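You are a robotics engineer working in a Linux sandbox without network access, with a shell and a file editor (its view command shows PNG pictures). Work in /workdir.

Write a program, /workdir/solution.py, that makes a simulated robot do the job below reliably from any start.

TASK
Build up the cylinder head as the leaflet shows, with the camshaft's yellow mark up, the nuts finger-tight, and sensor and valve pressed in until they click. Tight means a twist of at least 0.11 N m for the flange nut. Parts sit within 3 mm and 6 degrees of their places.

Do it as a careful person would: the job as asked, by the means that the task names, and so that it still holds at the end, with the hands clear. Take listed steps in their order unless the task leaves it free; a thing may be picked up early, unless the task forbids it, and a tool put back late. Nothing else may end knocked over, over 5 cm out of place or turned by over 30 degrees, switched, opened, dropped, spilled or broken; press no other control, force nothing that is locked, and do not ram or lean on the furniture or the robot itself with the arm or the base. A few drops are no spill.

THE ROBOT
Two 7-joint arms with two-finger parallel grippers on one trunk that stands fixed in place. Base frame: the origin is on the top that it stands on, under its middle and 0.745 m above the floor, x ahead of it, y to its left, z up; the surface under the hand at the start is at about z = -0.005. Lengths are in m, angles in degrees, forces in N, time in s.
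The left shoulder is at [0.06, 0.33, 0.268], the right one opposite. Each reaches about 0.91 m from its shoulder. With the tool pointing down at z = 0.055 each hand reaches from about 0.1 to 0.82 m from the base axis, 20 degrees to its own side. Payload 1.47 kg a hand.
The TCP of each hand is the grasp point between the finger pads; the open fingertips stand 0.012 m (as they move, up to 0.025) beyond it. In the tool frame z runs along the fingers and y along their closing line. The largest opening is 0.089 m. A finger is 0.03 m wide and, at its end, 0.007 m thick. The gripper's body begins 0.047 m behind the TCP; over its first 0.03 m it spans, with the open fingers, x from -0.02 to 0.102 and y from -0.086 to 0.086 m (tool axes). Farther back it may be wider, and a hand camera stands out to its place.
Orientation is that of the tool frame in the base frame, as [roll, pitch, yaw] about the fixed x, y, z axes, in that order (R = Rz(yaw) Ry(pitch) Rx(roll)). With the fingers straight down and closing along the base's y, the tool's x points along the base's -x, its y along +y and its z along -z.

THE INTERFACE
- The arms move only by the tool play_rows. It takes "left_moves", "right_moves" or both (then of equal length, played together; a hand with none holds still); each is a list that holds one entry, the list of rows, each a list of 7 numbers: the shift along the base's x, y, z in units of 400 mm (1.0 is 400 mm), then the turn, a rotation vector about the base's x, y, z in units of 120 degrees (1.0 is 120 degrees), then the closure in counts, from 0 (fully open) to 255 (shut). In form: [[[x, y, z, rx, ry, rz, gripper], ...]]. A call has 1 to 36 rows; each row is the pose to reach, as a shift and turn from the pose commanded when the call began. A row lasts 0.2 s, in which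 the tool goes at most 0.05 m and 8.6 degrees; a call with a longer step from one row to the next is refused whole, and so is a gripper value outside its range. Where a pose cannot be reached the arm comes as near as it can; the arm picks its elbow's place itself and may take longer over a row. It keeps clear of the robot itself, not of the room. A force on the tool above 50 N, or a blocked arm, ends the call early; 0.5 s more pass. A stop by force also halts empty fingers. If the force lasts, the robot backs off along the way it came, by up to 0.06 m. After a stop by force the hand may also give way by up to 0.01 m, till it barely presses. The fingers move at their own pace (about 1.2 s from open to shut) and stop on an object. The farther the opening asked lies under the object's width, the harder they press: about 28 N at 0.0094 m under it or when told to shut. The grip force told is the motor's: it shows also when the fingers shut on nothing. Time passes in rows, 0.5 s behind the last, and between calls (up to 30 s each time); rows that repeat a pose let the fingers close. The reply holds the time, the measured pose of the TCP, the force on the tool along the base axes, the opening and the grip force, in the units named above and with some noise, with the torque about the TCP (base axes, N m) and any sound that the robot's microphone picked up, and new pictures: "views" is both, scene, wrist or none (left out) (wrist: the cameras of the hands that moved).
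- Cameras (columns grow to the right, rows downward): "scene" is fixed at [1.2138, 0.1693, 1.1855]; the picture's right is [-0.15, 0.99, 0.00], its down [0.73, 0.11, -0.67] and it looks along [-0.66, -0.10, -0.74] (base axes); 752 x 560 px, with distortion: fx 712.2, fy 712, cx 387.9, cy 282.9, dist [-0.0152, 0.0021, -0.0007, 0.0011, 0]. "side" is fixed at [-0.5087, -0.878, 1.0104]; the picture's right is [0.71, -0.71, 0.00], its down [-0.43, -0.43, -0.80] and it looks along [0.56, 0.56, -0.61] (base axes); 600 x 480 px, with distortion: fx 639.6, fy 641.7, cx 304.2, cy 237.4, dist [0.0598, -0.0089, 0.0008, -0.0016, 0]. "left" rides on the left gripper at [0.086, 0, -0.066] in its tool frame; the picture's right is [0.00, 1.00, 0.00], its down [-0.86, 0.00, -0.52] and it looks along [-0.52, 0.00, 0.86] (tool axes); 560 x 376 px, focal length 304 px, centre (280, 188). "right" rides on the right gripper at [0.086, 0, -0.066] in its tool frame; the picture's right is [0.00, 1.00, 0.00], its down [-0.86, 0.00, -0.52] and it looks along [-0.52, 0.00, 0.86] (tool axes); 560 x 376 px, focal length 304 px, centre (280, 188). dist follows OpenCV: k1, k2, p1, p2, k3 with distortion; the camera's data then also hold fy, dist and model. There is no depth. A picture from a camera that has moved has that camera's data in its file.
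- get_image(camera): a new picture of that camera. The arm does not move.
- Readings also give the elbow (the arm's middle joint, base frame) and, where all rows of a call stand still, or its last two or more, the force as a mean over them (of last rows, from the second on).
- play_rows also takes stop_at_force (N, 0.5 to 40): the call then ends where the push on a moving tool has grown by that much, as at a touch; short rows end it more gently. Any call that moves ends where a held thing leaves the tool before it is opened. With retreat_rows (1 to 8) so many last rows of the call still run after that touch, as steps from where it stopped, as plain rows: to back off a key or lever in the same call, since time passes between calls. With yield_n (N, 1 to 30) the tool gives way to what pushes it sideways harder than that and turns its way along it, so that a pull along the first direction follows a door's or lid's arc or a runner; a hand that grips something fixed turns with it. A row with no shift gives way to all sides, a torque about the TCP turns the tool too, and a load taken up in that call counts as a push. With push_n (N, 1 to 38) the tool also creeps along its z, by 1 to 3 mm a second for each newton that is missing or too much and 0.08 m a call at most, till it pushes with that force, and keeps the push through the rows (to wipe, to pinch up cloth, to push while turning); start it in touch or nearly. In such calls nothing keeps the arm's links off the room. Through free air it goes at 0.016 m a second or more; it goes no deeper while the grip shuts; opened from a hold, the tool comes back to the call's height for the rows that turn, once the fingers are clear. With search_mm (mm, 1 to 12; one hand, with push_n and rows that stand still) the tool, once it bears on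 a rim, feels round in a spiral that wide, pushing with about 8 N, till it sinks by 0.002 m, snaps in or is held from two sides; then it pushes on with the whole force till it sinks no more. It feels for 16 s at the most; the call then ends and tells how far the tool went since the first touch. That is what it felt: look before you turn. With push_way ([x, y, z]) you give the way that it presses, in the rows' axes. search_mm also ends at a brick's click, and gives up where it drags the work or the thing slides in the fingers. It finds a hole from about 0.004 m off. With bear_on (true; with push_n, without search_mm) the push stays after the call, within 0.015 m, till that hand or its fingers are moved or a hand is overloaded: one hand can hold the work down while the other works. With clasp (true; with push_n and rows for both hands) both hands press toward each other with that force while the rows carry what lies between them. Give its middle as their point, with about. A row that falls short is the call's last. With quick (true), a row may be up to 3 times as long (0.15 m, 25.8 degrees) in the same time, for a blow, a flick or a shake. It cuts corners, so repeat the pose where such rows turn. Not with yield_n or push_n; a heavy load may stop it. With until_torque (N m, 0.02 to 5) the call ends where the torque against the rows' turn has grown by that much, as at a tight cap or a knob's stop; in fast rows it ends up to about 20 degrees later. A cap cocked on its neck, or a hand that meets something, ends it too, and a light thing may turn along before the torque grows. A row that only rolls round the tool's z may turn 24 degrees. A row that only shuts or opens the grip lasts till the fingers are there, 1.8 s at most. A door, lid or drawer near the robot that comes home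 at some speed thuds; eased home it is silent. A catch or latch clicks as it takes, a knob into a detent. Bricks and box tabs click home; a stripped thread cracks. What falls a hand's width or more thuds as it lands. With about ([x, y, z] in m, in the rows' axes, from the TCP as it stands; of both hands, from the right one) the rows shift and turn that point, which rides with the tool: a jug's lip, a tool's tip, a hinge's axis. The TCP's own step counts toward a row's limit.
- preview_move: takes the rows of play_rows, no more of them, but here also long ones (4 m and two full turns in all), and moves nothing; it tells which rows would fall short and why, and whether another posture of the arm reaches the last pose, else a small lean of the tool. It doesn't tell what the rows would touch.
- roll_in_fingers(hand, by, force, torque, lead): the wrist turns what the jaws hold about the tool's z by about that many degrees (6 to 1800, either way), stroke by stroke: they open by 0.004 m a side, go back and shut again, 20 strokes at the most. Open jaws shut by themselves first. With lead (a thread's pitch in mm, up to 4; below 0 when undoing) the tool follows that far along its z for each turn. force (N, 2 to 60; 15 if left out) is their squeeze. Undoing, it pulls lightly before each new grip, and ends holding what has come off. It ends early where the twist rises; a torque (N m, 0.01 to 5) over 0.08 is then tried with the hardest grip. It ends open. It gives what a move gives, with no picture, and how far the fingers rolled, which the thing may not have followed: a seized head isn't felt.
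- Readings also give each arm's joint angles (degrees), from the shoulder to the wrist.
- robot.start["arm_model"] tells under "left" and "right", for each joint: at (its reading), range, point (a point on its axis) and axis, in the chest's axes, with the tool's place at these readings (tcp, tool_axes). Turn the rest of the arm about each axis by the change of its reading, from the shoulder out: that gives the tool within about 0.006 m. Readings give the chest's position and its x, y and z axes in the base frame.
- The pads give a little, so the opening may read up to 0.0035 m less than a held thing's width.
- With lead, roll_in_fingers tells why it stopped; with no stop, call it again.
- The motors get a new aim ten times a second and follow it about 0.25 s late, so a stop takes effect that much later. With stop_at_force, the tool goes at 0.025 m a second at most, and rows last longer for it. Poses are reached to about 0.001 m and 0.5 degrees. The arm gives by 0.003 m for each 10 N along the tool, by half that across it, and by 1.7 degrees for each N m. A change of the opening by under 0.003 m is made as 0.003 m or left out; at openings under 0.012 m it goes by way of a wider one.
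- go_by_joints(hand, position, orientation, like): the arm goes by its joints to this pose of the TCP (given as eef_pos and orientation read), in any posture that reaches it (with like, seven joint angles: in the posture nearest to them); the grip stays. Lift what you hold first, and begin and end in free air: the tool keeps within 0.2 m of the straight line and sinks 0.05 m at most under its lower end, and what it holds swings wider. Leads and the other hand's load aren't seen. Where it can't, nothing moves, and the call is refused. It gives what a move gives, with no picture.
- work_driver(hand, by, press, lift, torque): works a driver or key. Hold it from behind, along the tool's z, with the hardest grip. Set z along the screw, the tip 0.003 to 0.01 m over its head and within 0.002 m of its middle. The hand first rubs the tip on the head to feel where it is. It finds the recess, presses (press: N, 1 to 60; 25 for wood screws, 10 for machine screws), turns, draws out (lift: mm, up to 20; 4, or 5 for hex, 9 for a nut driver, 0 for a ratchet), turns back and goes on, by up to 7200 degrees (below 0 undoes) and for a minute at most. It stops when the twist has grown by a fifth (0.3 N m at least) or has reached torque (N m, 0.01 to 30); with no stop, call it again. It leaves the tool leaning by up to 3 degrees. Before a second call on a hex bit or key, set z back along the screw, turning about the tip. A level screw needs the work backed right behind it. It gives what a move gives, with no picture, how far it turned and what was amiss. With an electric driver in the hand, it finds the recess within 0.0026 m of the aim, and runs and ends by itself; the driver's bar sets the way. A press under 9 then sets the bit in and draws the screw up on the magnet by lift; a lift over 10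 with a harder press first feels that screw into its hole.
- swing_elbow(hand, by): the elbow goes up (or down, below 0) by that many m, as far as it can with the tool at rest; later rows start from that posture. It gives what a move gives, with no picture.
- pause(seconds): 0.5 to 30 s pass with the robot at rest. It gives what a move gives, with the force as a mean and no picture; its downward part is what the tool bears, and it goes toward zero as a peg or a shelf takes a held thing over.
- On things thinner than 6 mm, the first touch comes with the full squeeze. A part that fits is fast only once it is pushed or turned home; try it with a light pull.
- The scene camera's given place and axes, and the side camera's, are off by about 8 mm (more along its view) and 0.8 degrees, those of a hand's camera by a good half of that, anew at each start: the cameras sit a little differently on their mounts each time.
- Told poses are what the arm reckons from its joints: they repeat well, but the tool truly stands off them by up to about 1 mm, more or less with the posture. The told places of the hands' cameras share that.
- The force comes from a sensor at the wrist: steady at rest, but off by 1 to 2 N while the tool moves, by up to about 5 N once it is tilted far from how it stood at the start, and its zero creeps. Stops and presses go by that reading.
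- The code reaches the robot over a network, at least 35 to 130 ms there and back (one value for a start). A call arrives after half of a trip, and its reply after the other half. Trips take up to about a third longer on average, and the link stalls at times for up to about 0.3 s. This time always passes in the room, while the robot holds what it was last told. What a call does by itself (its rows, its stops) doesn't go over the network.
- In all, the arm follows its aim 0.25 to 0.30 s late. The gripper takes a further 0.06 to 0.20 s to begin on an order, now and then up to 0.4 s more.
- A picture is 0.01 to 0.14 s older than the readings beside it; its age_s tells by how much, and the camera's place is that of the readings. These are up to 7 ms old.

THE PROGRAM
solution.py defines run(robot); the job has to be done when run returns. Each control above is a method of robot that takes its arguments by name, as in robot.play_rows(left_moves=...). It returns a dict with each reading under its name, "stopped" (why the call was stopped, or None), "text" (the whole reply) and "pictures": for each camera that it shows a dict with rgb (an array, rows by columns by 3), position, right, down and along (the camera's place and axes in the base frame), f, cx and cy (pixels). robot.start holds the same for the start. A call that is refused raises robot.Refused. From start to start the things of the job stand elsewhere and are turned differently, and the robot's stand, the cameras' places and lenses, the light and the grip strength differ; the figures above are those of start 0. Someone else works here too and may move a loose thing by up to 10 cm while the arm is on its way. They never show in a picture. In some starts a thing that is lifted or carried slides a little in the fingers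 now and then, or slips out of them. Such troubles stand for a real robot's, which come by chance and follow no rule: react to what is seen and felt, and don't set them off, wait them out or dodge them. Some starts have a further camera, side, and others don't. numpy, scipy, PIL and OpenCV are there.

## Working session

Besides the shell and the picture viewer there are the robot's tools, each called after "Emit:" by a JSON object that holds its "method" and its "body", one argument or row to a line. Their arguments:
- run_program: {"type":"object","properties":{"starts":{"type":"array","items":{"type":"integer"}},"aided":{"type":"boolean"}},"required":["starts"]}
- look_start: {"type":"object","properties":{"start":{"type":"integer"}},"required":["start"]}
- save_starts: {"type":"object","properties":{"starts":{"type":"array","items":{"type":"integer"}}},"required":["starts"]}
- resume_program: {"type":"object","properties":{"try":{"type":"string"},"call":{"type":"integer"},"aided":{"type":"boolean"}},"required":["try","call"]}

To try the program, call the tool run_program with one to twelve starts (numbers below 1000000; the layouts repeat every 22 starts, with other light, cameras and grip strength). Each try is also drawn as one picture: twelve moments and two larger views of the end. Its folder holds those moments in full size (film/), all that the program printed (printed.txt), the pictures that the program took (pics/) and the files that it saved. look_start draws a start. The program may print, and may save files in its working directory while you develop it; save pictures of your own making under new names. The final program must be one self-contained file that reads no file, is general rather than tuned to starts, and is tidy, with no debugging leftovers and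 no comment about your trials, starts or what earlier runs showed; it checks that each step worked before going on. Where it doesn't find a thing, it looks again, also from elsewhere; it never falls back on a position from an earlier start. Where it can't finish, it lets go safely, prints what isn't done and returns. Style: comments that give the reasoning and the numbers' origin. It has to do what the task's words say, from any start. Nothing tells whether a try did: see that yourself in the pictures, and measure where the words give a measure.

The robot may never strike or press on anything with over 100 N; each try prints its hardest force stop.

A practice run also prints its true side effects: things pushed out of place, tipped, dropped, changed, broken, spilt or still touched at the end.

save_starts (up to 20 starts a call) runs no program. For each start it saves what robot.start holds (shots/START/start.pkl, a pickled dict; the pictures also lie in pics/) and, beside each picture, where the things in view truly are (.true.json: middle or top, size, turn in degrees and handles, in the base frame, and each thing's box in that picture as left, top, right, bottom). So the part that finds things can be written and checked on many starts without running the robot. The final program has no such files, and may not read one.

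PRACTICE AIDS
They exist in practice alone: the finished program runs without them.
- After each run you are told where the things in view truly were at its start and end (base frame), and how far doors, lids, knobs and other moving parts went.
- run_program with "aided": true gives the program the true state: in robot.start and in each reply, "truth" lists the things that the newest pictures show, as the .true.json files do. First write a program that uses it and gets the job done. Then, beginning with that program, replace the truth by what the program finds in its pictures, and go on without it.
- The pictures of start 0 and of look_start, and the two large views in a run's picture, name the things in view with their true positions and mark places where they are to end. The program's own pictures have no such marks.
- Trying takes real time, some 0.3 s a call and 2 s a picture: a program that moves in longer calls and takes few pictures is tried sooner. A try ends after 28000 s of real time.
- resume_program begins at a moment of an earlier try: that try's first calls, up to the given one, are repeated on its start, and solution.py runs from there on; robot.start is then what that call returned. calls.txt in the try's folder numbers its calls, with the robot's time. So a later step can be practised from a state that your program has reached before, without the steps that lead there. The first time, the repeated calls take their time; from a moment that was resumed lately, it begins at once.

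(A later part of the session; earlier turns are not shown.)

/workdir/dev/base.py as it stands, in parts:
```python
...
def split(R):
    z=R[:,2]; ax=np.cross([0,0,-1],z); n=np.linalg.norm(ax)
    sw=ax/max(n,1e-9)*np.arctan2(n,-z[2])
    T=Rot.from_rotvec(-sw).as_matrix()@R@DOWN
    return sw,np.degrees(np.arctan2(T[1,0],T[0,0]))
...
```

Emit:
{"method": "run_program", "body": {
  "starts": [132,133,134,135,136,137,138,139,140,141,142,143]
}}

```text
start 132: the program ran to its end; ended at 2637 s after 1172 calls; force stops 0; side effects: none; picture: runs/044_start132/film.png
truly, at the start (base frame, m): exhaust tappet middle [0.234, 0.34, 0.008], turned -69.0 degrees; inlet tappet middle [0.353, 0.438, 0.008], turned -10.0 degrees; inlet tappet middle [0.509, 0.204, 0.008], turned 87.0 degrees; exhaust tappet middle [0.29, 0.315, 0.008], turned 175.0 degrees; exhaust tappet middle [0.259, 0.554, 0.008], turned -17.0 degrees; inlet tappet middle [0.538, 0.354, 0.008], turned 62.0 degrees; inlet tappet middle [0.244, 0.266, 0.008], turned 120.0 degrees; exhaust tappet middle [0.243, 0.401, 0.008], turned -116.0 degrees; camshaft middle [0.108, 0.014, 0.034], turned -96.0 degrees; bearing cap middle [0.505, -0.094, 0.008], turned 160.0 degrees; bearing cap middle [0.176, -0.196, 0.008], turned 164.0 degrees; bearing cap middle [0.241, -0.265, 0.008], turned -153.0 degrees; flange nut middle [0.439, -0.03, 0.001], turned -34.0 degrees; flange nut middle [0.352, -0.484, 0.001], turned -48.0 degrees; flange nut middle [0.17, -0.403, 0.001], turned 45.0 degrees; flange nut middle [0.299, -0.314, 0.001], turned -20.0 degrees
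truly, at the end (base frame, m): exhaust tappet middle [0.309, 0.026, 0.106], turned -41.0 degrees; inlet tappet middle [0.305, -0.069, 0.106], turned -44.0 degrees; inlet tappet middle [0.303, -0.104, 0.106], turned -65.0 degrees; exhaust tappet middle [0.307, -0.034, 0.106], turned -98.0 degrees; exhaust tappet middle [0.302, -0.141, 0.106], turned -64.0 degrees; inlet tappet middle [0.312, 0.097, 0.106], turned 148.0 degrees; inlet tappet middle [0.31, 0.061, 0.106], turned 12.0 degrees; exhaust tappet middle [0.313, 0.133, 0.106], turned -103.0 degrees; camshaft middle [0.308, 0.005, 0.135], turned -92.0 degrees; bearing cap middle [0.301, -0.171, 0.149], turned 88.0 degrees; bearing cap middle [0.315, 0.163, 0.149], turned -92.0 degrees; bearing cap middle [0.308, -0.004, 0.149], turned 87.0 degrees; flange nut middle [0.284, -0.003, 0.168], turned -51.0 degrees; flange nut middle [0.339, 0.162, 0.168], turned 2.0 degrees; flange nut middle [0.324, -0.172, 0.168], turned 2.0 degrees; flange nut middle [0.332, -0.005, 0.168], turned 62.0 degrees
The cylinder head is built up.

start 133: the program ran to its end; ended at 2583 s after 1090 calls; force stops 0; side effects: none; picture: runs/044_start133/film.png
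truly, at the start (base frame, m): exhaust tappet middle [0.526, -0.007, 0.005], turned -27.0 degrees; inlet tappet middle [0.388, 0.398, 0.005], turned -88.0 degrees; inlet tappet middle [0.637, 0.174, 0.005], turned 163.0 degrees; exhaust tappet middle [0.401, 0.553, 0.005], turned -21.0 degrees; exhaust tappet middle [0.585, 0.325, 0.005], turned 105.0 degrees; inlet tappet middle [0.356, 0.615, 0.005], turned 144.0 degrees; inlet tappet middle [0.271, 0.369, 0.005], turned -42.0 degrees; exhaust tappet middle [0.393, 0.501, 0.005], turned 104.0 degrees; camshaft middle [0.14, 0.092, 0.012], turned -94.0 degrees; bearing cap middle [0.24, -0.167, 0.005], turned -109.0 degrees; bearing cap middle [0.156, -0.225, 0.005], turned -153.0 degrees; bearing cap middle [0.379, -0.223, 0.005], turned -160.0 degrees; flange nut middle [0.263, -0.382, -0.002], turned -67.0 degrees; flange nut middle [0.398, -0.32, -0.002], turned 157.0 degrees; flange nut middle [0.023, -0.231, -0.002], turned 62.0 degrees; flange nut middle [0.26, 0.104, -0.002], turned -41.0 degrees
truly, at the end (base frame, m): exhaust tappet middle [0.377, 0.097, 0.103], turned -4.0 degrees; inlet tappet middle [0.366, 0.003, 0.103], turned -140.0 degrees; inlet tappet middle [0.384, 0.168, 0.103], turned -68.0 degrees; exhaust tappet middle [0.358, -0.069, 0.103], turned -72.0 degrees; exhaust tappet middle [0.389, 0.203, 0.103], turned -97.0 degrees; inlet tappet middle [0.362, -0.034, 0.103], turned 127.0 degrees; inlet tappet middle [0.38, 0.132, 0.103], turned -168.0 degrees; exhaust tappet middle [0.37, 0.037, 0.103], turned 51.0 degrees; camshaft middle [0.374, 0.075, 0.132], turned -96.0 degrees; bearing cap middle [0.391, 0.233, 0.146], turned 84.0 degrees; bearing cap middle [0.355, -0.099, 0.146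], turned -97.0 degrees; bearing cap middle [0.374, 0.067, 0.146], turned 84.0 degrees; flange nut middle [0.379, -0.102, 0.165], turned 178.0 degrees; flange nut middle [0.416, 0.23, 0.165], turned 58.0 degrees; flange nut middle [0.331, -0.096, 0.165], turned -2.0 degrees; flange nut middle [0.349, 0.07, 0.165], turned -58.0 degrees
Setback: the bearing cap slipped out of the fingers.
The cylinder head is built up.

start 134: the program ran to its end; ended at 2597 s after 1127 calls; force stops 0; side effects: none; picture: runs/044_start134/film.png
truly, at the start (base frame, m): exhaust tappet middle [0.287, 0.274, 0.005], turned -43.0 degrees; inlet tappet middle [0.543, 0.318, 0.005], turned 33.0 degrees; inlet tappet middle [0.417, 0.49, 0.005], turned -31.0 degrees; exhaust tappet middle [0.316, 0.093, 0.005], turned 89.0 degrees; exhaust tappet middle [0.34, 0.585, 0.005], turned 145.0 degrees; inlet tappet middle [0.311, 0.344, 0.005], turned -153.0 degrees; inlet tappet middle [0.102, 0.505, 0.005], turned -49.0 degrees; exhaust tappet middle [0.542, 0.48, 0.005], turned 169.0 degrees; camshaft middle [0.136, -0.015, 0.013], turned 79.0 degrees; bearing cap middle [0.396, -0.235, 0.005], turned 101.0 degrees; bearing cap middle [0.366, -0.122, 0.005], turned -63.0 degrees; bearing cap middle [0.424, -0.341, 0.005], turned -107.0 degrees; flange nut middle [0.261, -0.275, -0.002], turned -96.0 degrees; flange nut middle [0.229, -0.028, -0.002], turned 108.0 degrees; flange nut middle [0.563, -0.02, -0.002], turned 127.0 degrees; flange nut middle [0.179, -0.047, -0.002], turned -70.0 degrees
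truly, at the end (base frame, m): exhaust tappet middle [0.408, 0.239, 0.103], turned 124.0 degrees; inlet tappet middle [0.408, 0.166, 0.103], turned 34.0 degrees; inlet tappet middle [0.409, 0.0, 0.103], turned -57.0 degrees; exhaust tappet middle [0.408, 0.072, 0.103], turned 179.0 degrees; exhaust tappet middle [0.408, -0.036, 0.103], turned 100.0 degrees; inlet tappet middle [0.409, 0.036, 0.103], turned -32.0 degrees; inlet tappet middle [0.408, 0.202, 0.103], turned -153.0 degrees; exhaust tappet middle [0.408, 0.132, 0.103], turned 154.0 degrees; camshaft middle [0.408, 0.109, 0.133], turned -90.0 degrees; bearing cap middle [0.407, 0.268, 0.146], turned 90.0 degrees; bearing cap middle [0.409, -0.066, 0.146], turned -90.0 degrees; bearing cap middle [0.409, 0.102, 0.146], turned -90.0 degrees; flange nut middle [0.385, -0.066, 0.165], turned 58.0 degrees; flange nut middle [0.432, 0.101, 0.165], turned -175.0 degrees; flange nut middle [0.384, 0.101, 0.165], turned 14.0 degrees; flange nut middle [0.433, -0.066, 0.165], turned 49.0 degrees
Setback: the fingers did not meet the exhaust tappet as expected.
The cylinder head is built up.

start 135: the program ran to its end; ended at 2669 s after 1205 calls; force stops 0; side effects: none; picture: runs/044_start135/film.png
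truly, at the start (base frame, m): exhaust tappet middle [0.332, 0.46, 0.008], turned 111.0 degrees; inlet tappet middle [0.434, 0.089, 0.008], turned 177.0 degrees; inlet tappet middle [0.55, 0.368, 0.008], turned -46.0 degrees; exhaust tappet middle [0.147, 0.163, 0.008], turned 32.0 degrees; exhaust tappet middle [0.567, 0.236, 0.008], turned -116.0 degrees; inlet tappet middle [0.509, 0.16, 0.008], turned 80.0 degrees; inlet tappet middle [0.073, 0.246, 0.008], turned 109.0 degrees; exhaust tappet middle [0.354, 0.389, 0.008], turned -59.0 degrees; camshaft middle [0.242, 0.055, 0.034], turned -94.0 degrees; bearing cap middle [0.362, -0.311, 0.008], turned 71.0 degrees; bearing cap middle [0.334, -0.462, 0.008], turned -12.0 degrees; bearing cap middle [0.155, -0.259, 0.008], turned 62.0 degrees; flange nut middle [0.085, -0.155, 0.001], turned 10.0 degrees; flange nut middle [0.237, -0.424, 0.001], turned -54.0 degrees; flange nut middle [0.231, -0.231, 0.001], turned 177.0 degrees; flange nut middle [0.302, -0.253, 0.001], turned -108.0 degrees
truly, at the end (base frame, m): exhaust tappet middle [0.34, -0.102, 0.106], turned 109.0 degrees; inlet tappet middle [0.347, 0.1, 0.106], turned -171.0 degrees; inlet tappet middle [0.341, -0.066, 0.106], turned 12.0 degrees; exhaust tappet middle [0.346, 0.065, 0.106], turned -76.0 degrees; exhaust tappet middle [0.349, 0.172, 0.106], turned -58.0 degrees; inlet tappet middle [0.342, -0.03, 0.106], turned 168.0 degrees; inlet tappet middle [0.348, 0.136, 0.106], turned 47.0 degrees; exhaust tappet middle [0.344, 0.005, 0.106], turned -46.0 degrees; camshaft middle [0.345, 0.044, 0.135], turned -92.0 degrees; bearing cap middle [0.344, 0.035, 0.149], turned 88.0 degrees; bearing cap middle [0.349, 0.202, 0.149], turned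 -92.0 degrees; bearing cap middle [0.339, -0.132, 0.149], turned -92.0 degrees; flange nut middle [0.32, 0.036, 0.168], turned -32.0 degrees; flange nut middle [0.363, -0.133, 0.168], turned 60.0 degrees; flange nut middle [0.368, 0.034, 0.168], turned -13.0 degrees; flange nut middle [0.374, 0.201, 0.168], turned -103.0 degrees
Setback: the bearing cap lies otherwise than it seemed.
Setback: the bearing cap lies otherwise than it seemed.
Setback: the flange nut lies otherwise than it seemed.
The cylinder head is built up.

start 136: the program ran to its end; ended at 2475 s after 1089 calls; force stops 0; side effects: none; picture: runs/044_start136/film.png
truly, at the start (base frame, m): exhaust tappet middle [0.443, 0.486, 0.01], turned -101.0 degrees; inlet tappet middle [0.281, 0.142, 0.01], turned 2.0 degrees; inlet tappet middle [0.184, 0.388, 0.01], turned -166.0 degrees; exhaust tappet middle [0.342, 0.438, 0.01], turned -62.0 degrees; exhaust tappet middle [0.26, 0.47, 0.01], turned -146.0 degrees; inlet tappet middle [0.551, 0.206, 0.01], turned -151.0 degrees; inlet tappet middle [0.51, 0.304, 0.01], turned -61.0 degrees; exhaust tappet middle [0.387, 0.388, 0.01], turned 160.0 degrees; camshaft middle [0.205, 0.082, 0.037], turned -90.0 degrees; bearing cap middle [0.512, 0.055, 0.01], turned 11.0 degrees; bearing cap middle [0.353, -0.18, 0.01], turned -16.0 degrees; bearing cap middle [0.231, -0.355, 0.01], turned -74.0 degrees; flange nut middle [0.338, -0.367, 0.003], turned 109.0 degrees; flange nut middle [0.156, -0.161, 0.003], turned -81.0 degrees; flange nut middle [0.433, -0.214, 0.003], turned 35.0 degrees; flange nut middle [0.498, -0.212, 0.003], turned 160.0 degrees
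truly, at the end (base frame, m): exhaust tappet middle [0.385, -0.051, 0.108], turned 94.0 degrees; inlet tappet middle [0.386, 0.021, 0.108], turned -104.0 degrees; inlet tappet middle [0.388, 0.187, 0.108], turned -122.0 degrees; exhaust tappet middle [0.388, 0.116, 0.108], turned 42.0 degrees; exhaust tappet middle [0.387, 0.056, 0.108], turned -132.0 degrees; inlet tappet middle [0.386, -0.015, 0.108], turned -46.0 degrees; inlet tappet middle [0.388, 0.151, 0.108], turned -17.0 degrees; exhaust tappet middle [0.389, 0.223, 0.108], turned 69.0 degrees; camshaft middle [0.387, 0.094, 0.138], turned -91.0 degrees; bearing cap middle [0.384, -0.082, 0.151], turned -91.0 degrees; bearing cap middle [0.387, 0.085, 0.151], turned 89.0 degrees; bearing cap middle [0.389, 0.253, 0.151], turned -91.0 degrees; flange nut middle [0.361, -0.081, 0.17], turned -47.0 degrees; flange nut middle [0.366, 0.253, 0.17], turned -47.0 degrees; flange nut middle [0.411, 0.086, 0.17], turned -57.0 degrees; flange nut middle [0.363, 0.086, 0.17], turned 72.0 degrees
The cylinder head is built up.

start 137: the program ran to its end; ended at 2987 s after 1329 calls; force stops 0; side effects: none; picture: runs/044_start137/film.png
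truly, at the start (base frame, m): exhaust tappet middle [0.515, 0.429, 0.007], turned -71.0 degrees; inlet tappet middle [0.402, 0.6, 0.007], turned 8.0 degrees; inlet tappet middle [0.538, 0.064, 0.007], turned 19.0 degrees; exhaust tappet middle [0.275, 0.33, 0.007], turned 112.0 degrees; exhaust tappet middle [0.219, 0.378, 0.007], turned -161.0 degrees; inlet tappet middle [0.307, 0.471, 0.007], turned -100.0 degrees; inlet tappet middle [0.313, 0.275, 0.007], turned -111.0 degrees; exhaust tappet middle [0.394, 0.539, 0.007], turned -175.0 degrees; camshaft middle [0.145, -0.028, 0.019], turned -82.0 degrees; bearing cap middle [0.213, -0.42, 0.008], turned 77.0 degrees; bearing cap middle [0.318, -0.398, 0.008], turned 25.0 degrees; bearing cap middle [0.409, -0.424, 0.008], turned -89.0 degrees; flange nut middle [0.482, -0.021, 0.0], turned -170.0 degrees; flange nut middle [0.333, -0.186, 0.0], turned -10.0 degrees; flange nut middle [0.421, -0.175, 0.0], turned -104.0 degrees; flange nut middle [0.23, -0.22, 0.0], turned 24.0 degrees
truly, at the end (base frame, m): exhaust tappet middle [0.372, 0.082, 0.105], turned 44.0 degrees; inlet tappet middle [0.365, -0.012, 0.105], turned -26.0 degrees; inlet tappet middle [0.375, 0.117, 0.105], turned 0.0 degrees; exhaust tappet middle [0.368, 0.023, 0.105], turned -14.0 degrees; exhaust tappet middle [0.381, 0.189, 0.105], turned 45.0 degrees; inlet tappet middle [0.362, -0.048, 0.105], turned 45.0 degrees; inlet tappet middle [0.378, 0.153, 0.105], turned -115.0 degrees; exhaust tappet middle [0.36, -0.084, 0.105], turned 105.0 degrees; camshaft middle [0.371, 0.06, 0.135], turned -94.0 degrees; bearing cap middle [0.357, -0.113, 0.148], turned 86.0 degrees; bearing cap middle [0.383, 0.219, 0.148], turned 85.0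 degrees; bearing cap middle [0.371, 0.053, 0.148], turned -95.0 degrees; flange nut middle [0.394, 0.051, 0.167], turned 172.0 degrees; flange nut middle [0.359, 0.221, 0.167], turned -97.0 degrees; flange nut middle [0.334, -0.112, 0.167], turned 129.0 degrees; flange nut middle [0.346, 0.054, 0.167], turned -8.0 degrees
Setback: the fingers did not meet the exhaust tappet as expected.
Setback: the bearing cap slipped out of the fingers.
Setback: the flange nut slipped out of the fingers.
The cylinder head is built up.

start 138: the program ran to its end; ended at 4075 s after 1764 calls; force stops 0; side effects: none; picture: runs/044_start138/film.png
truly, at the start (base frame, m): exhaust tappet middle [0.157, -0.023, 0.013], turned 134.0 degrees; inlet tappet middle [0.229, 0.257, 0.013], turned -126.0 degrees; inlet tappet middle [0.543, 0.153, 0.013], turned -64.0 degrees; exhaust tappet middle [0.252, 0.176, 0.013], turned 33.0 degrees; inlet tappet middle [0.303, 0.425, 0.013], turned -139.0 degrees; inlet tappet middle [0.465, 0.402, 0.013], turned 91.0 degrees; exhaust tappet middle [0.356, 0.183, 0.013], turned -139.0 degrees; camshaft middle [0.238, -0.05, 0.039], turned -88.0 degrees; bearing cap middle [0.552, -0.018, 0.013], turned -37.0 degrees; bearing cap middle [0.152, -0.423, 0.013], turned 55.0 degrees; bearing cap middle [0.392, -0.351, 0.013], turned -102.0 degrees; flange nut middle [0.179, -0.309, 0.006], turned 6.0 degrees; flange nut middle [0.353, -0.441, 0.006], turned -175.0 degrees; flange nut middle [0.152, -0.195, 0.006], turned 36.0 degrees; flange nut middle [0.268, -0.405, 0.006], turned 6.0 degrees; flange nut middle [0.406, -0.469, 0.006], turned -114.0 degrees
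truly, at the end (base frame, m): exhaust tappet middle [0.39, -0.082, 0.111], turned 151.0 degrees; inlet tappet middle [0.385, 0.049, 0.111], turned 55.0 degrees; inlet tappet middle [0.392, -0.153, 0.111], turned -107.0 degrees; exhaust tappet middle [0.383, 0.085, 0.111], turned -101.0 degrees; exhaust tappet middle [0.387, -0.022, 0.111], turned 65.0 degrees; inlet tappet middle [0.391, -0.117, 0.111], turned 43.0 degrees; inlet tappet middle [0.386, 0.013, 0.111], turned 125.0 degrees; exhaust tappet middle [0.394, -0.189, 0.111], turned -167.0 degrees; camshaft middle [0.388, -0.044, 0.14], turned -88.0 degrees; bearing cap middle [0.382, 0.115, 0.153], turned 92.0 degrees; bearing cap middle [0.395, -0.219, 0.153], turned 92.0 degrees; bearing cap middle [0.389, -0.052, 0.153], turned -88.0 degrees; flange nut middle [0.419, -0.218, 0.173], turned 171.0 degrees; flange nut middle [0.358, 0.114, 0.173], turned 15.0 degrees; flange nut middle [0.365, -0.053, 0.173], turned 135.0 degrees; flange nut middle [0.371, -0.22, 0.173], turned 16.0 degrees
Setback: the flange nut slipped out of the fingers.
Setback: the fingers did not meet the flange nut as expected.
Setback: no sensor was found.
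Setback: no sensor was found.
Setback: no sensor was found.
Setback: no sensor was found.
Setback: no sensor was found.
Setback: no sensor was found.
Setback: no sensor was found.
Not done: 1 x sensor, 1 x valve

start 139: the program ran to its end; ended at 3404 s after 1576 calls; force stops 0; side effects: none; picture: runs/044_start139/film.png
truly, at the start (base frame, m): exhaust tappet middle [0.331, 0.164, 0.007], turned -78.0 degrees; inlet tappet middle [0.56, 0.316, 0.007], turned -39.0 degrees; inlet tappet middle [0.242, 0.366, 0.007], turned 150.0 degrees; exhaust tappet middle [0.498, 0.169, 0.007], turned -121.0 degrees; exhaust tappet middle [0.301, 0.414, 0.007], turned 25.0 degrees; inlet tappet middle [0.493, 0.035, 0.007], turned -15.0 degrees; inlet tappet middle [0.126, 0.216, 0.007], turned 61.0 degrees; exhaust tappet middle [0.548, 0.182, 0.007], turned 10.0 degrees; camshaft middle [0.232, -0.029, 0.034], turned -93.0 degrees; bearing cap middle [0.52, -0.036, 0.007], turned -69.0 degrees; bearing cap middle [0.45, -0.292, 0.007], turned -163.0 degrees; bearing cap middle [0.485, -0.554, 0.007], turned -3.0 degrees; flange nut middle [0.317, -0.293, 0.0], turned -20.0 degrees; flange nut middle [0.286, -0.341, 0.0], turned -161.0 degrees; flange nut middle [0.394, -0.481, 0.0], turned 143.0 degrees; flange nut middle [0.388, -0.297, 0.0], turned 119.0 degrees
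truly, at the end (base frame, m): exhaust tappet middle [0.368, 0.075, 0.105], turned -134.0 degrees; inlet tappet middle [0.372, 0.002, 0.105], turned -66.0 degrees; inlet tappet middle [0.38, -0.163, 0.105], turned -76.0 degrees; exhaust tappet middle [0.373, -0.033, 0.105], turned -133.0 degrees; exhaust tappet middle [0.376, -0.093, 0.105], turned 74.0 degrees; inlet tappet middle [0.378, -0.127, 0.105], turned 108.0 degrees; inlet tappet middle [0.37, 0.038, 0.105], turned 54.0 degrees; exhaust tappet middle [0.382, -0.2, 0.105], turned 87.0 degrees; camshaft middle [0.375, -0.055, 0.134], turned -87.0 degrees; bearing cap middle [0.384, -0.229, 0.148], turned -87.0 degrees; bearing cap middle [0.367, 0.104, 0.148], turned 93.0 degrees; bearing cap middle [0.375, -0.062, 0.148], turned 93.0 degrees; flange nut middle [0.391, 0.105, 0.167], turned 52.0 degrees; flange nut middle [0.351, -0.064, 0.167], turned -87.0 degrees; flange nut middle [0.359, -0.231, 0.167], turned -164.0 degrees; flange nut middle [0.407, -0.228, 0.167], turned -63.0 degrees
Setback: the inlet tappet slipped out of the fingers.
Setback: the fingers did not meet the exhaust tappet as expected.
Setback: the bearing cap slipped out of the fingers.
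Setback: the bearing cap did not go in.
Setback: the bearing cap did not go in.
Setback: the bearing cap slipped out of the fingers.
Setback: the bearing cap slipped out of the fingers.
The cylinder head is built up.

start 140: the program ran to its end; ended at 2449 s after 1286 calls; force stops 0; side effects: none; picture: runs/044_start140/film.png
truly, at the start (base frame, m): exhaust tappet middle [0.154, -0.051, 0.006], turned 91.0 degrees; inlet tappet middle [0.442, 0.533, 0.006], turned -52.0 degrees; inlet tappet middle [0.218, 0.542, 0.006], turned 90.0 degrees; exhaust tappet middle [0.299, 0.478, 0.006], turned 35.0 degrees; exhaust tappet middle [0.137, 0.241, 0.006], turned 81.0 degrees; inlet tappet middle [0.585, 0.126, 0.006], turned 110.0 degrees; inlet tappet middle [0.304, 0.306, 0.006], turned -118.0 degrees; exhaust tappet middle [0.171, 0.591, 0.006], turned -114.0 degrees; camshaft middle [0.221, 0.157, 0.032], turned -83.0 degrees; bearing cap middle [0.18, -0.253, 0.006], turned -9.0 degrees; bearing cap middle [0.141, -0.133, 0.006], turned -102.0 degrees; bearing cap middle [0.434, -0.361, 0.006], turned 120.0 degrees; flange nut middle [0.24, -0.108, -0.001], turned -82.0 degrees; flange nut middle [0.493, -0.124, -0.001], turned 144.0 degrees; flange nut middle [0.216, -0.179, -0.001], turned 69.0 degrees; flange nut middle [0.466, 0.03, -0.001], turned -156.0 degrees
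truly, at the end (base frame, m): exhaust tappet middle [0.373, 0.064, 0.104], turned 111.0 degrees; inlet tappet middle [0.364, 0.159, 0.104], turned -107.0 degrees; inlet tappet middle [0.376, 0.03, 0.104], turned -99.0 degrees; exhaust tappet middle [0.56, 0.619, 0.005], turned 42.0 degrees; exhaust tappet middle [0.367, 0.124, 0.104], turned 128.0 degrees; inlet tappet middle [0.379, -0.006, 0.104], turned -169.0 degrees; inlet tappet middle [0.36, 0.195, 0.104], turned -73.0 degrees; exhaust tappet middle [0.383, -0.042, 0.104], turned 57.0 degrees; camshaft middle [0.221, 0.157, 0.032], turned -83.0 degrees; bearing cap middle [0.18, -0.253, 0.006], turned -9.0 degrees; bearing cap middle [0.141, -0.133, 0.006], turned -102.0 degrees; bearing cap middle [0.434, -0.361, 0.006], turned 120.0 degrees; flange nut middle [0.24, -0.108, -0.001], turned -82.0 degrees; flange nut middle [0.493, -0.124, -0.001], turned 144.0 degrees; flange nut middle [0.216, -0.179, -0.001], turned 69.0 degrees; flange nut middle [0.466, 0.03, -0.001], turned -156.0 degrees
Setback: the inlet tappet slipped out of the fingers.
Setback: the exhaust tappet slipped out of the fingers.
Setback: the exhaust tappet slipped out of the fingers.
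Setback: no exhaust tappet was found.
Setback: no exhaust tappet was found.
Setback: no exhaust tappet was found.
Setback: no exhaust tappet was found.
Setback: no exhaust tappet was found.
Setback: no exhaust tappet can be gripped.
Setback: no exhaust tappet can be gripped.
Setback: no exhaust tappet can be gripped.
Setback: no exhaust tappet can be gripped.
Setback: no exhaust tappet can be gripped.
Setback: no exhaust tappet can be gripped.
Setback: no exhaust tappet can be gripped.
Not done: 1 x exhaust tappet, 1 x camshaft, 3 x bearing cap, 6 x flange nut, 1 x sensor, 1 x valve

start 141: the program ran to its end; ended at 2662 s after 1150 calls; force stops 0; side effects: none; picture: runs/044_start141/film.png
truly, at the start (base frame, m): exhaust tappet middle [0.155, 0.062, 0.013], turned -75.0 degrees; inlet tappet middle [0.293, 0.138, 0.013], turned 127.0 degrees; inlet tappet middle [0.297, 0.329, 0.013], turned -23.0 degrees; exhaust tappet middle [0.265, 0.58, 0.013], turned -68.0 degrees; exhaust tappet middle [0.082, 0.088, 0.013], turned 8.0 degrees; inlet tappet middle [0.313, 0.385, 0.013], turned -35.0 degrees; inlet tappet middle [0.472, 0.509, 0.013], turned -14.0 degrees; exhaust tappet middle [0.228, 0.477, 0.013], turned 0.0 degrees; camshaft middle [0.23, 0.096, 0.039], turned -92.0 degrees; bearing cap middle [0.298, -0.221, 0.013], turned -174.0 degrees; bearing cap middle [0.371, -0.149, 0.013], turned -163.0 degrees; bearing cap middle [0.413, -0.356, 0.013], turned 112.0 degrees; flange nut middle [0.491, -0.176, 0.006], turned 106.0 degrees; flange nut middle [0.138, -0.223, 0.006], turned 43.0 degrees; flange nut middle [0.333, -0.297, 0.006], turned 50.0 degrees; flange nut middle [0.412, -0.258, 0.006], turned -139.0 degrees
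truly, at the end (base frame, m): exhaust tappet middle [0.384, 0.22, 0.111], turned -77.0 degrees; inlet tappet middle [0.383, 0.184, 0.111], turned 66.0 degrees; inlet tappet middle [0.378, 0.018, 0.111], turned -99.0 degrees; exhaust tappet middle [0.376, -0.054, 0.111], turned -69.0 degrees; inlet tappet middle [0.382, 0.148, 0.111], turned 158.0 degrees; inlet tappet middle [0.377, -0.018, 0.111], turned -1.0 degrees; exhaust tappet middle [0.379, 0.053, 0.111], turned -1.0 degrees; camshaft middle [0.38, 0.091, 0.14], turned -92.0 degrees; bearing cap middle [0.38, 0.084, 0.154], turned 89.0 degrees; bearing cap middle [0.376, -0.083, 0.154], turned 88.0 degrees; bearing cap middle [0.384, 0.25, 0.154], turned 88.0 degrees; flange nut middle [0.356, 0.084, 0.173], turned 49.0 degrees; flange nut middle [0.399, -0.084, 0.173], turned 80.0 degrees; flange nut middle [0.404, 0.082, 0.173], turned 123.0 degrees; flange nut middle [0.361, 0.251, 0.173], turned -178.0 degrees; flange nut middle [0.351, -0.083, 0.173], turned 11.0 degrees
Setback: the flange nut lies otherwise than it seemed.
The cylinder head is built up.

start 142: the program ran to its end; ended at 2624 s after 1145 calls; force stops 0; side effects: none; picture: runs/044_start142/film.png
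truly, at the start (base frame, m): exhaust tappet middle [0.295, 0.627, 0.007], turned -23.0 degrees; inlet tappet middle [0.342, 0.419, 0.007], turned -39.0 degrees; inlet tappet middle [0.498, 0.227, 0.007], turned -167.0 degrees; exhaust tappet middle [0.606, 0.192, 0.007], turned -35.0 degrees; exhaust tappet middle [0.654, 0.469, 0.007], turned 23.0 degrees; inlet tappet middle [0.394, 0.629, 0.007], turned -144.0 degrees; inlet tappet middle [0.199, 0.534, 0.007], turned -77.0 degrees; exhaust tappet middle [0.542, 0.545, 0.007], turned -64.0 degrees; camshaft middle [0.211, 0.176, 0.014], turned -101.0 degrees; bearing cap middle [0.284, -0.292, 0.007], turned -111.0 degrees; bearing cap middle [0.541, 0.136, 0.007], turned -59.0 degrees; bearing cap middle [0.383, -0.082, 0.007], turned 170.0 degrees; flange nut middle [0.314, -0.161, 0.0], turned 149.0 degrees; flange nut middle [0.305, -0.05, 0.0], turned -174.0 degrees; flange nut middle [0.536, 0.031, 0.0], turned -3.0 degrees; flange nut middle [0.121, -0.024, 0.0], turned -173.0 degrees
truly, at the end (base frame, m): exhaust tappet middle [0.384, 0.036, 0.105], turned 16.0 degrees; inlet tappet middle [0.392, 0.108, 0.105], turned -16.0 degrees; inlet tappet middle [0.409, 0.273, 0.105], turned 97.0 degrees; exhaust tappet middle [0.402, 0.203, 0.105], turned 49.0 degrees; exhaust tappet middle [0.414, 0.308, 0.105], turned 121.0 degrees; inlet tappet middle [0.406, 0.237, 0.105], turned 46.0 degrees; inlet tappet middle [0.388, 0.072, 0.105], turned 22.0 degrees; exhaust tappet middle [0.396, 0.143, 0.105], turned -25.0 degrees; camshaft middle [0.4, 0.181, 0.134], turned -96.0 degrees; bearing cap middle [0.416, 0.339, 0.148], turned 84.0 degrees; bearing cap middle [0.398, 0.173, 0.148], turned -96.0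 degrees; bearing cap middle [0.381, 0.006, 0.148], turned 84.0 degrees; flange nut middle [0.393, 0.341, 0.167], turned -52.0 degrees; flange nut middle [0.423, 0.17, 0.167], turned -62.0 degrees; flange nut middle [0.375, 0.175, 0.167], turned 67.0 degrees; flange nut middle [0.405, 0.004, 0.167], turned 103.0 degrees
Setback: the exhaust tappet slipped out of the fingers.
Setback: the flange nut slipped out of the fingers.
Setback: the flange nut did not stay where it was laid.
Setback: the fingers did not meet the flange nut as expected.
The cylinder head is built up.

start 143: the program ran to its end; ended at 3136 s after 1297 calls; force stops 0; side effects: none; picture: runs/044_start143/film.png
truly, at the start (base frame, m): exhaust tappet middle [0.566, 0.223, 0.011], turned 1.0 degrees; inlet tappet middle [0.216, 0.263, 0.011], turned 71.0 degrees; inlet tappet middle [0.326, 0.264, 0.011], turned 24.0 degrees; exhaust tappet middle [0.562, 0.016, 0.011], turned -19.0 degrees; exhaust tappet middle [0.452, 0.341, 0.011], turned -43.0 degrees; inlet tappet middle [0.531, 0.087, 0.011], turned 14.0 degrees; inlet tappet middle [0.347, 0.082, 0.011], turned -104.0 degrees; exhaust tappet middle [0.268, 0.051, 0.011], turned 107.0 degrees; camshaft middle [0.158, 0.041, 0.018], turned -80.0 degrees; bearing cap middle [0.453, -0.539, 0.011], turned -3.0 degrees; bearing cap middle [0.102, -0.239, 0.011], turned -132.0 degrees; bearing cap middle [0.204, -0.315, 0.011], turned 97.0 degrees; flange nut middle [0.524, -0.159, 0.004], turned -104.0 degrees; flange nut middle [0.51, -0.349, 0.004], turned 97.0 degrees; flange nut middle [0.348, -0.421, 0.004], turned -141.0 degrees; flange nut middle [0.357, -0.36, 0.004], turned 155.0 degrees
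truly, at the end (base frame, m): exhaust tappet middle [0.41, -0.171, 0.109], turned 38.0 degrees; inlet tappet middle [0.419, -0.242, 0.109], turned -99.0 degrees; inlet tappet middle [0.414, -0.206, 0.109], turned -2.0 degrees; exhaust tappet middle [0.403, -0.112, 0.109], turned -87.0 degrees; exhaust tappet middle [0.39, -0.005, 0.109], turned -141.0 degrees; inlet tappet middle [0.395, -0.041, 0.109], turned 130.0 degrees; inlet tappet middle [0.398, -0.077, 0.109], turned -97.0 degrees; exhaust tappet middle [0.423, -0.278, 0.109], turned 100.0 degrees; camshaft middle [0.405, -0.134, 0.138], turned -83.0 degrees; bearing cap middle [0.406, -0.141, 0.152], turned -84.0 degrees; bearing cap middle [0.387, 0.023, 0.152], turned -83.0 degrees; bearing cap middle [0.427, -0.308, 0.152], turned -83.0 degrees; flange nut middle [0.403, -0.31, 0.171], turned -40.0 degrees; flange nut middle [0.383, -0.145, 0.171], turned 140.0 degrees; flange nut middle [0.43, -0.139, 0.171], turned -169.0 degrees; flange nut middle [0.45, -0.305, 0.171], turned -110.0 degrees
Setback: the inlet tappet slipped out of the fingers.
Setback: the bearing cap slipped out of the fingers.
Setback: the arm cannot go straight there.
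Setback: the sensor slipped out of the fingers.
Setback: the arm cannot go straight there.
Setback: no sensor can be gripped.
Setback: no sensor can be gripped.
Setback: no sensor can be gripped.
Setback: no sensor can be gripped.
Setback: no sensor can be gripped.
Setback: no sensor can be gripped.
Setback: no sensor can be gripped.
Not done: 1 x sensor, 1 x valve
```

```bash
cd /workdir; ls runs/044_start138 runs/044_start138/film; ls runs/044_start138/pics | wc -l; ls runs/044_start138/pics | head -6; cat runs/044_start138/pics/$(ls runs/044_start138/pics | grep json | sed -n 8p) | head -c 900; echo; head -5 runs/044_start138/calls.txt | cut -c1-250; cat dev/show.py; cat dev/drops.py | head -30
```

```text
runs/044_start138:
calls.txt
film
film.png
pics
printed.txt
solution.py

runs/044_start138/film:
00_0s.png
01_70s.png
02_168s.png
03_362s.png
04_696s.png
05_959s.png
06_1253s.png
07_1851s.png
08_2549s.png
09_3131s.png
10_3655s.png
11_4075s.png
920
000_left.json
000_left.png
000_right.json
000_right.png
000_scene.json
000_scene.png
{"position": [0.1191, 0.059, 0.4628], "right": [-0.9759, -0.2184, -0.0012], "down": [-0.2184, 0.9759, 0.0014], "along": [0.001, 0.0017, -1.0], "f": 304.3, "cx": 280.0, "cy": 188.0, "age_s": 0.033}
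1 3.2 s go_by_joints
2 6.6 s go_by_joints
3 10.3 s go_by_joints
4 12.6 s go_by_joints
5 15.4 s play_rows
# show.py RUN:view[:x,y,z(mm)[:half]] ...
exec(open('dev/drops.py').read()); ims=[]
for a in ARGS:
    run,n,*r=a.split(':'); run=run if '_' in run else '040_start'+run; st,cams=cams_of(run); v=load_view(f'runs/{run}/v{int(n):03d}.png',cams); im=v.rgb[:,:,::-1].copy()
    if r:
        u=v.project(np.array(eval(r[0]))/1e3); h=int(r[1]) if r[1:] else 70; im=cv2.resize(cv2.getRectSubPix(im,(2*h,2*h),tuple(map(float,u))),(280,280),interpolation=cv2.INTER_CUBIC); cv2.circle(im,(140,140),2,(0,0,255),-1)
    else: im=cv2.resize(im,(420,280),interpolation=cv2.INTER_AREA)
    cv2.putText(im,f'{run[9:]}:{n}',(3,14),0,.5,(0,255,255)); ims.append(im)
rows=[[]]
for im in ims:
    if sum(i.shape[1] for i in rows[-1])+im.shape[1]>1270: rows.append([])
    rows[-1].append(im)
sheet([np.hstack(r) for r in rows],1)
__name__='x'; import sys; ARGS=sys.argv[1:]; sys.argv=['x','0','0']
exec(open('dev/plan.py').read()); fit=real_fit
def cams_of(run):
    st=pickle.load(open(f'runs/{run}/state00.pkl','rb')); cams={}
    for h,c in zip(('left','right'),st['cams']): cams[h]=Camera(); cams[h].__dict__.update(c)
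    return st,cams
def drops():
    for f in sorted(glob.glob('runs/*/drops.jsonl')):
        run=f.split('/')[1]; st,cams=cams_of(run)
        for l in open(f):
            d=json.loads(l); d['run']=run; d['head']=Thing(HEAD,st['head']); d['floor']=st['head'][2,3]-DECK*MM; d['st']=st; d['cams']=cams
            d['V']=[load_view(f'runs/{run}/{v}.png',cams) for v in d['views']]; yield d
def search_views(d):
    n=int(d['views'][0][1:])-1; V=[]
    while n>0 and json.load(open(f"runs/{d['run']}/v{n:03d}.json"))['stack'][-1:]==['search']: V.append(load_view(f"runs/{d['run']}/v{n:03d}.png",d['cams'])); n-=1
    return V
def labelled(last,runs=('029','034','035')):
    "yields run, view, believed Thing, truth entry or None, head"
    for r in sorted(glob.glob('runs/*')):
        run=r[5:]
        if run[:3] not in runs or not glob.glob(r+'/state00.pkl'): continue
        st,cams=cams_of(run); head=Thing(HEAD,st['head'])
        for f in sorted(glob.glob(r+'/v*.json')):
            d=json.load(open(f))
            if d['stack'][-1:]!=[last]: continue
            v=load_view(f[:-5]+'.png',cams); v.d=d
            if d['load']: p=Thing(KINDS[d['load'][0]],v.tool@np.array(d['load'][1]))
            else:
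                aim=placed(v.tool,.02*UP)-HOVER*UP
                p=min((Thing(KINDS[n],np.array(T)) for n,T in d['loose']),key=lambda t:length(t.at-aim))
```

View /workdir/runs/044_start138/film.png

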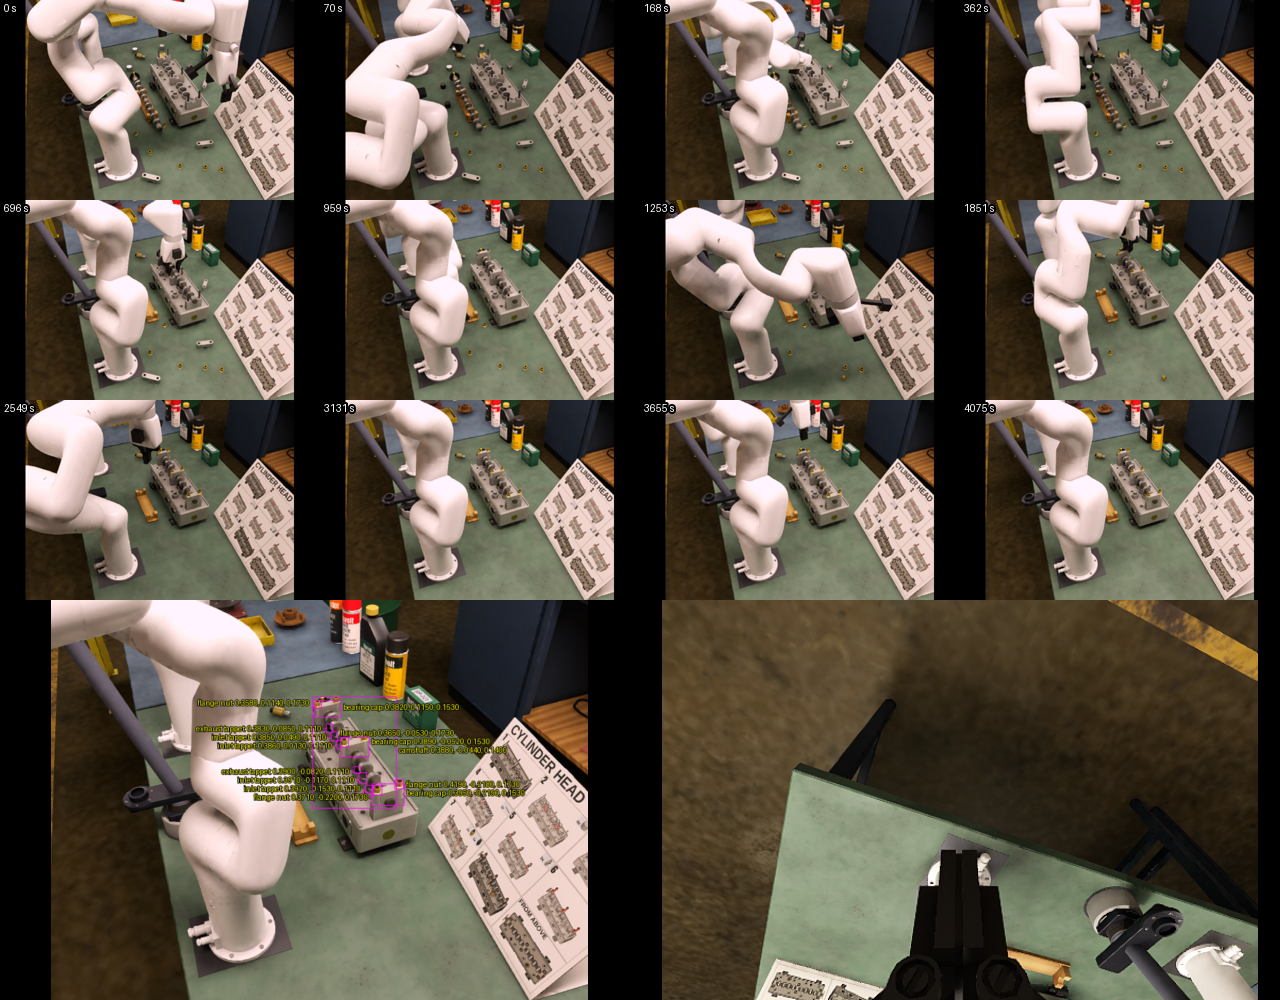

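```bash
cd /workdir; cat > dev/pics.py <<'E'
import sys,glob,cv2,numpy as np
run,sel=sys.argv[1],sys.argv[2]; F=sorted(glob.glob(f'runs/{run}/pics/*.png'),key=lambda f:int(f.split('/')[-1].split('_')[0]))
F=eval('F['+sel+']') if ':' in sel else [f for f in F if int(f.split('/')[-1].split('_')[0]) in eval('['+sel+']')]
cols=int(sys.argv[3]) if sys.argv[3:] else 5; w=min(1680//cols,560); h=w*376//560; ims=[]
for f in F:
    im=cv2.resize(cv2.imread(f),(w,h),interpolation=cv2.INTER_AREA); cv2.putText(im,f.split('/')[-1][:-4],(3,14),0,.5,(0,255,255)); ims.append(im)
while len(ims)%cols: ims.append(ims[0]*0)
cv2.imwrite('v/m.png',np.vstack([np.hstack(ims[i:i+cols]) for i in range(0,len(ims),cols)]))
E
python dev/pics.py 044_start138 4:44 6
```

```text
(no output)
```

View /workdir/v/m.png

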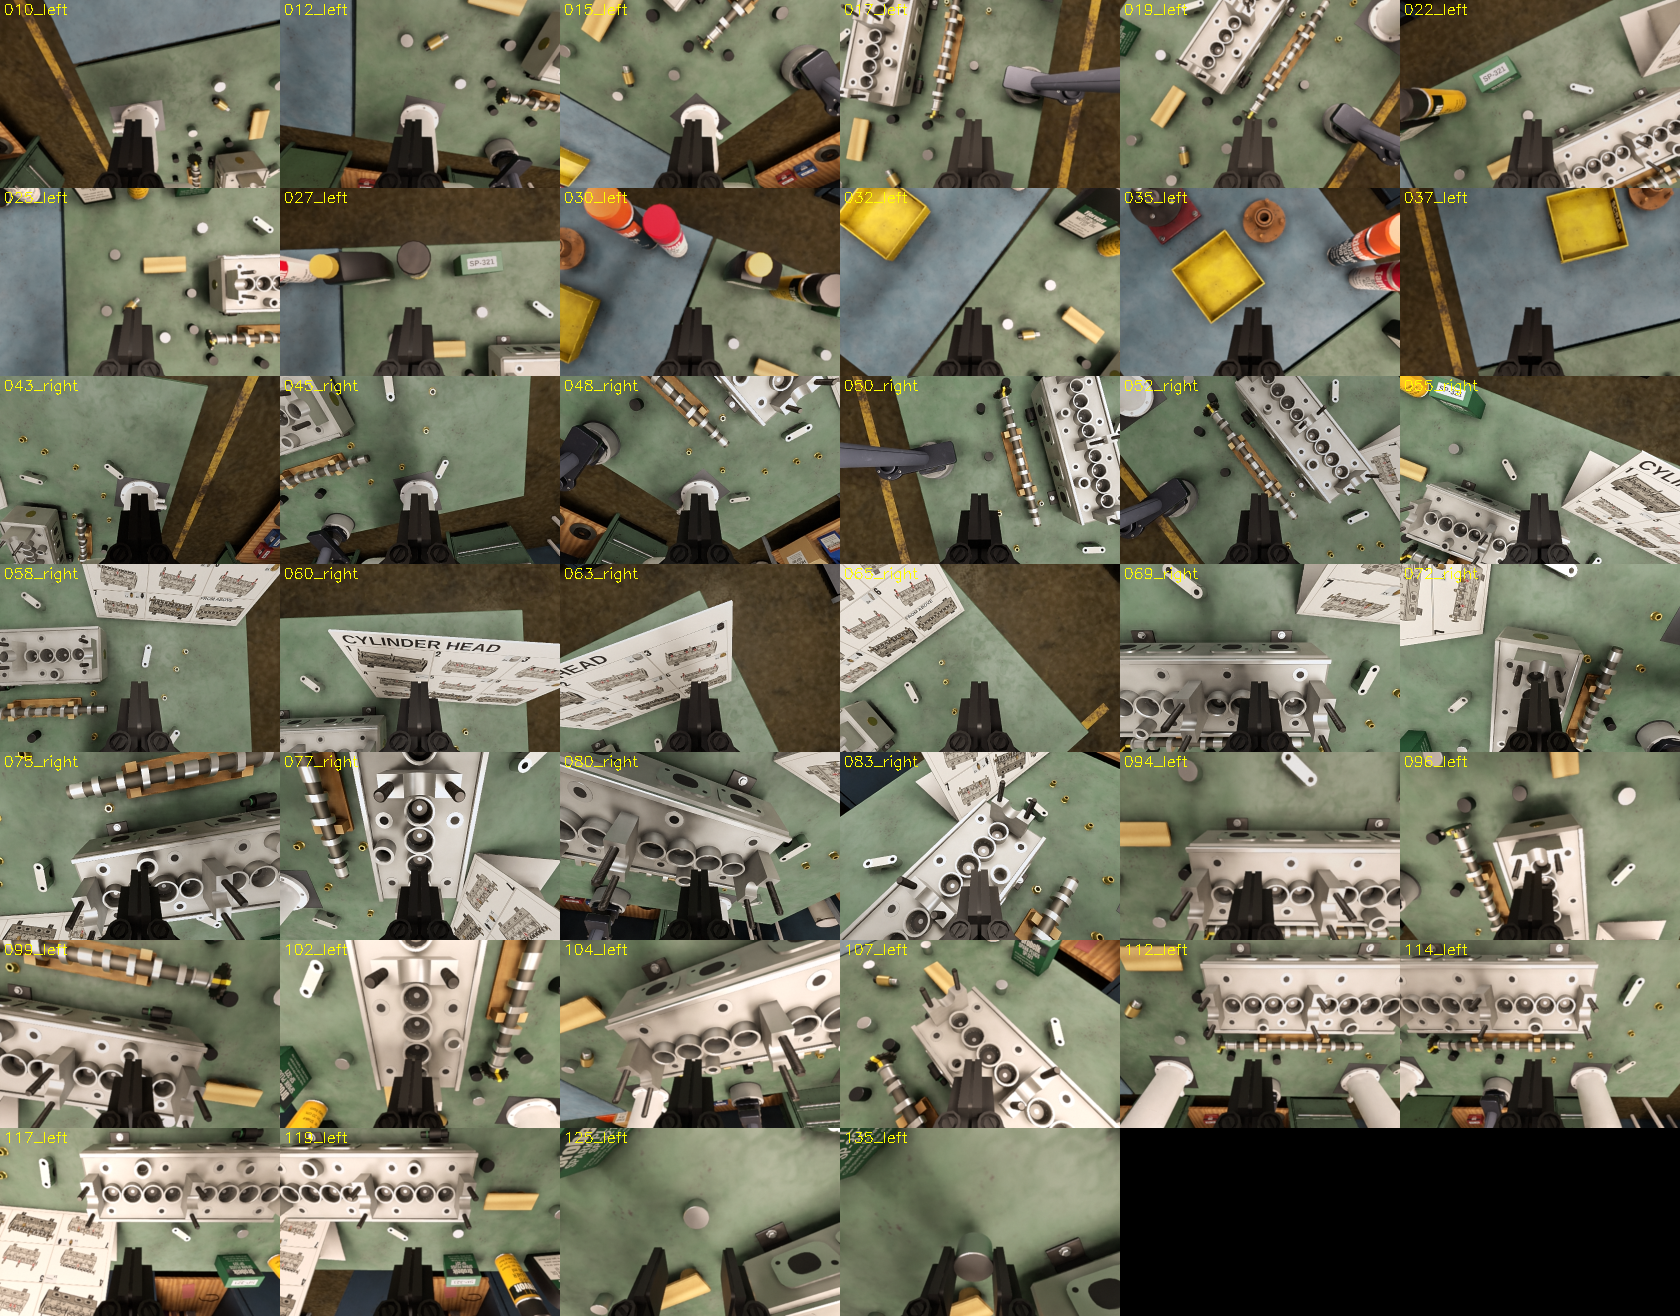

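```bash
cd /workdir; grep -n "def load_view" -A10 dev/*.py | cut -c1-220 | head -24; grep -n "class View" -A22 src/30_vision.py; for d in runs/0[34]*_start{6,28,116}; do [ -f $d/log.txt ] && grep -H "sensor" $d/log.txt | cut -c1-170 | head -5; done; ls runs/044_start138/pics | grep png | sort -n | tail -50 | tr '\n' ' '
```

```text
dev/lib.py:7:def load_view(f,cams):
dev/lib.py-8-    c=json.load(open(f[:-4]+'.json')); c['rgb']=cv2.imread(f)[:,:,::-1]; h=c['hand']
dev/lib.py-9-    T=pose(c[h+'_pos'],Rot.from_euler('xyz',c[h+'_ori'],degrees=True).as_matrix())
dev/lib.py-10-    v=View(c,cams[h],T,c[h+'_gap']); v.rgb=c['rgb']; v.name=f; v.hand=h; v.tool=T; return v
dev/lib.py-11-def load_survey(s,cams=None):
dev/lib.py-12-    cams=cams or {h:Camera() for h in('left','right')}
dev/lib.py-13-    return [load_view(f,cams) for f in sorted(glob.glob(f'/workdir/survey/{s}/v*.png'))],cams
dev/lib.py-14-def table_z(s): return np.mean([t['centre'][2]-.013 for t in truth(s%100) if 'tappet' in t['name']])
dev/lib.py-15-def draw(view,things,others=(),scale=3,crop=None,colour=(0,0,255)):
dev/lib.py-16-    im=cv2.resize(view.rgb[:,:,::-1],None,fx=scale,fy=scale,interpolation=cv2.INTER_CUBIC)
dev/lib.py-17-    for t in things:
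12:class View:
13-    """A picture from a hand's camera, with the place that it was taken from."""
14-
15-    def __init__(self, picture, camera, tool, gap):
16-        self.camera = camera
17-        self.told = frame(picture['position'], [picture[k] for k in ('right', 'down', 'along')])
18-        self.lens = np.array([[picture['f'], 0, picture['cx']], [0, picture['f'], picture['cy']], UP])
19-        self.rgb, self.size = np.uint8(picture['rgb']), np.array(picture['rgb'].shape[1::-1])
20-        self.fingers = grown(self.outline([Thing(jaws(gap), tool)]), 5)
21-
22-    @property
23-    @functools.lru_cache(6)
24-    def colour(self):
25-        """Three log channels: brightness, green against red, and red against blue."""
26-        # The 10 grey levels keep the grain of dark pixels from swamping their colour.
27-        logs = cv2.LUT(self.rgb, np.log(np.arange(256, dtype=np.float32) + 10))
28-        return cv2.transform(logs, np.array([[1 / 3] * 3, [-1, 1, 0], [1, 0, -1]]))
29-
30-    @property
31-    def T(self):
32-        return self.told @ nudged(np.eye(4), self.camera.mount)
33-
34-    @property
runs/036_start28/log.txt:[212 c104] missing {'inlet tappet': 4, 'exhaust tappet': 4, 'camshaft': 1, 'bearing cap': 1, 'sensor': 1} odd []
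runs/041_start116/log.txt:[202 c93]    INSPECT sensor v034 4 [301.2, 65.0, 15.8] tilt 92 true share 0.64 moved [-1.1, -0.6, 5.3] 2.3 deg 
runs/041_start116/log.txt:[2246 c853] install sensor [341.6, 28.9, 127.4]
runs/041_start116/log.txt:[2273 c865] pick sensor [301.2, 65.0, 15.8] left yaw -176 lean -11 w 51.3 open 63.3
runs/041_start116/log.txt:[2285 c871]    recognise sensor v144 tilt 92 true share 0.57 moved [0.1, 0.4, 0.0] 0.6 deg 
runs/041_start116/log.txt:[2295 c879]    fit sensor ['v145'] share 0.58 px 481 moved [-0.7, 0.9, -0.5] 6.3 deg
1713_left.png 1715_left.png 1717_left.png 1720_left.png 1727_right.png 1729_right.png 1731_right.png 1733_right.png 1740_left.png 1742_left.png 1744_left.png 1746_left.png 1750_left.png 1752_left.png 1754_left.png 1756_left.png 1758_left.png 1760_left.png 1762_left.png 1764_left.png 1766_left.png 1768_left.png 1770_left.png 1772_left.png 1776_right.png 1778_right.png 1780_right.png 1782_right.png 1784_right.png 1786_right.png 1788_right.png 1790_right.png 1792_right.png 1794_right.png 1797_right.png 1799_right.png 1801_right.png 1803_right.png 1805_right.png 1808_right.png 1816_left.png 1818_left.png 1820_left.png 1822_left.png 1824_left.png 1827_left.png 1835_right.png 1837_right.png 1839_right.png 1841_right.png 
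```

```bash
cd /workdir; python dev/pics.py 044_start138 75,99,117,119 2
```

```text
(no output)
```

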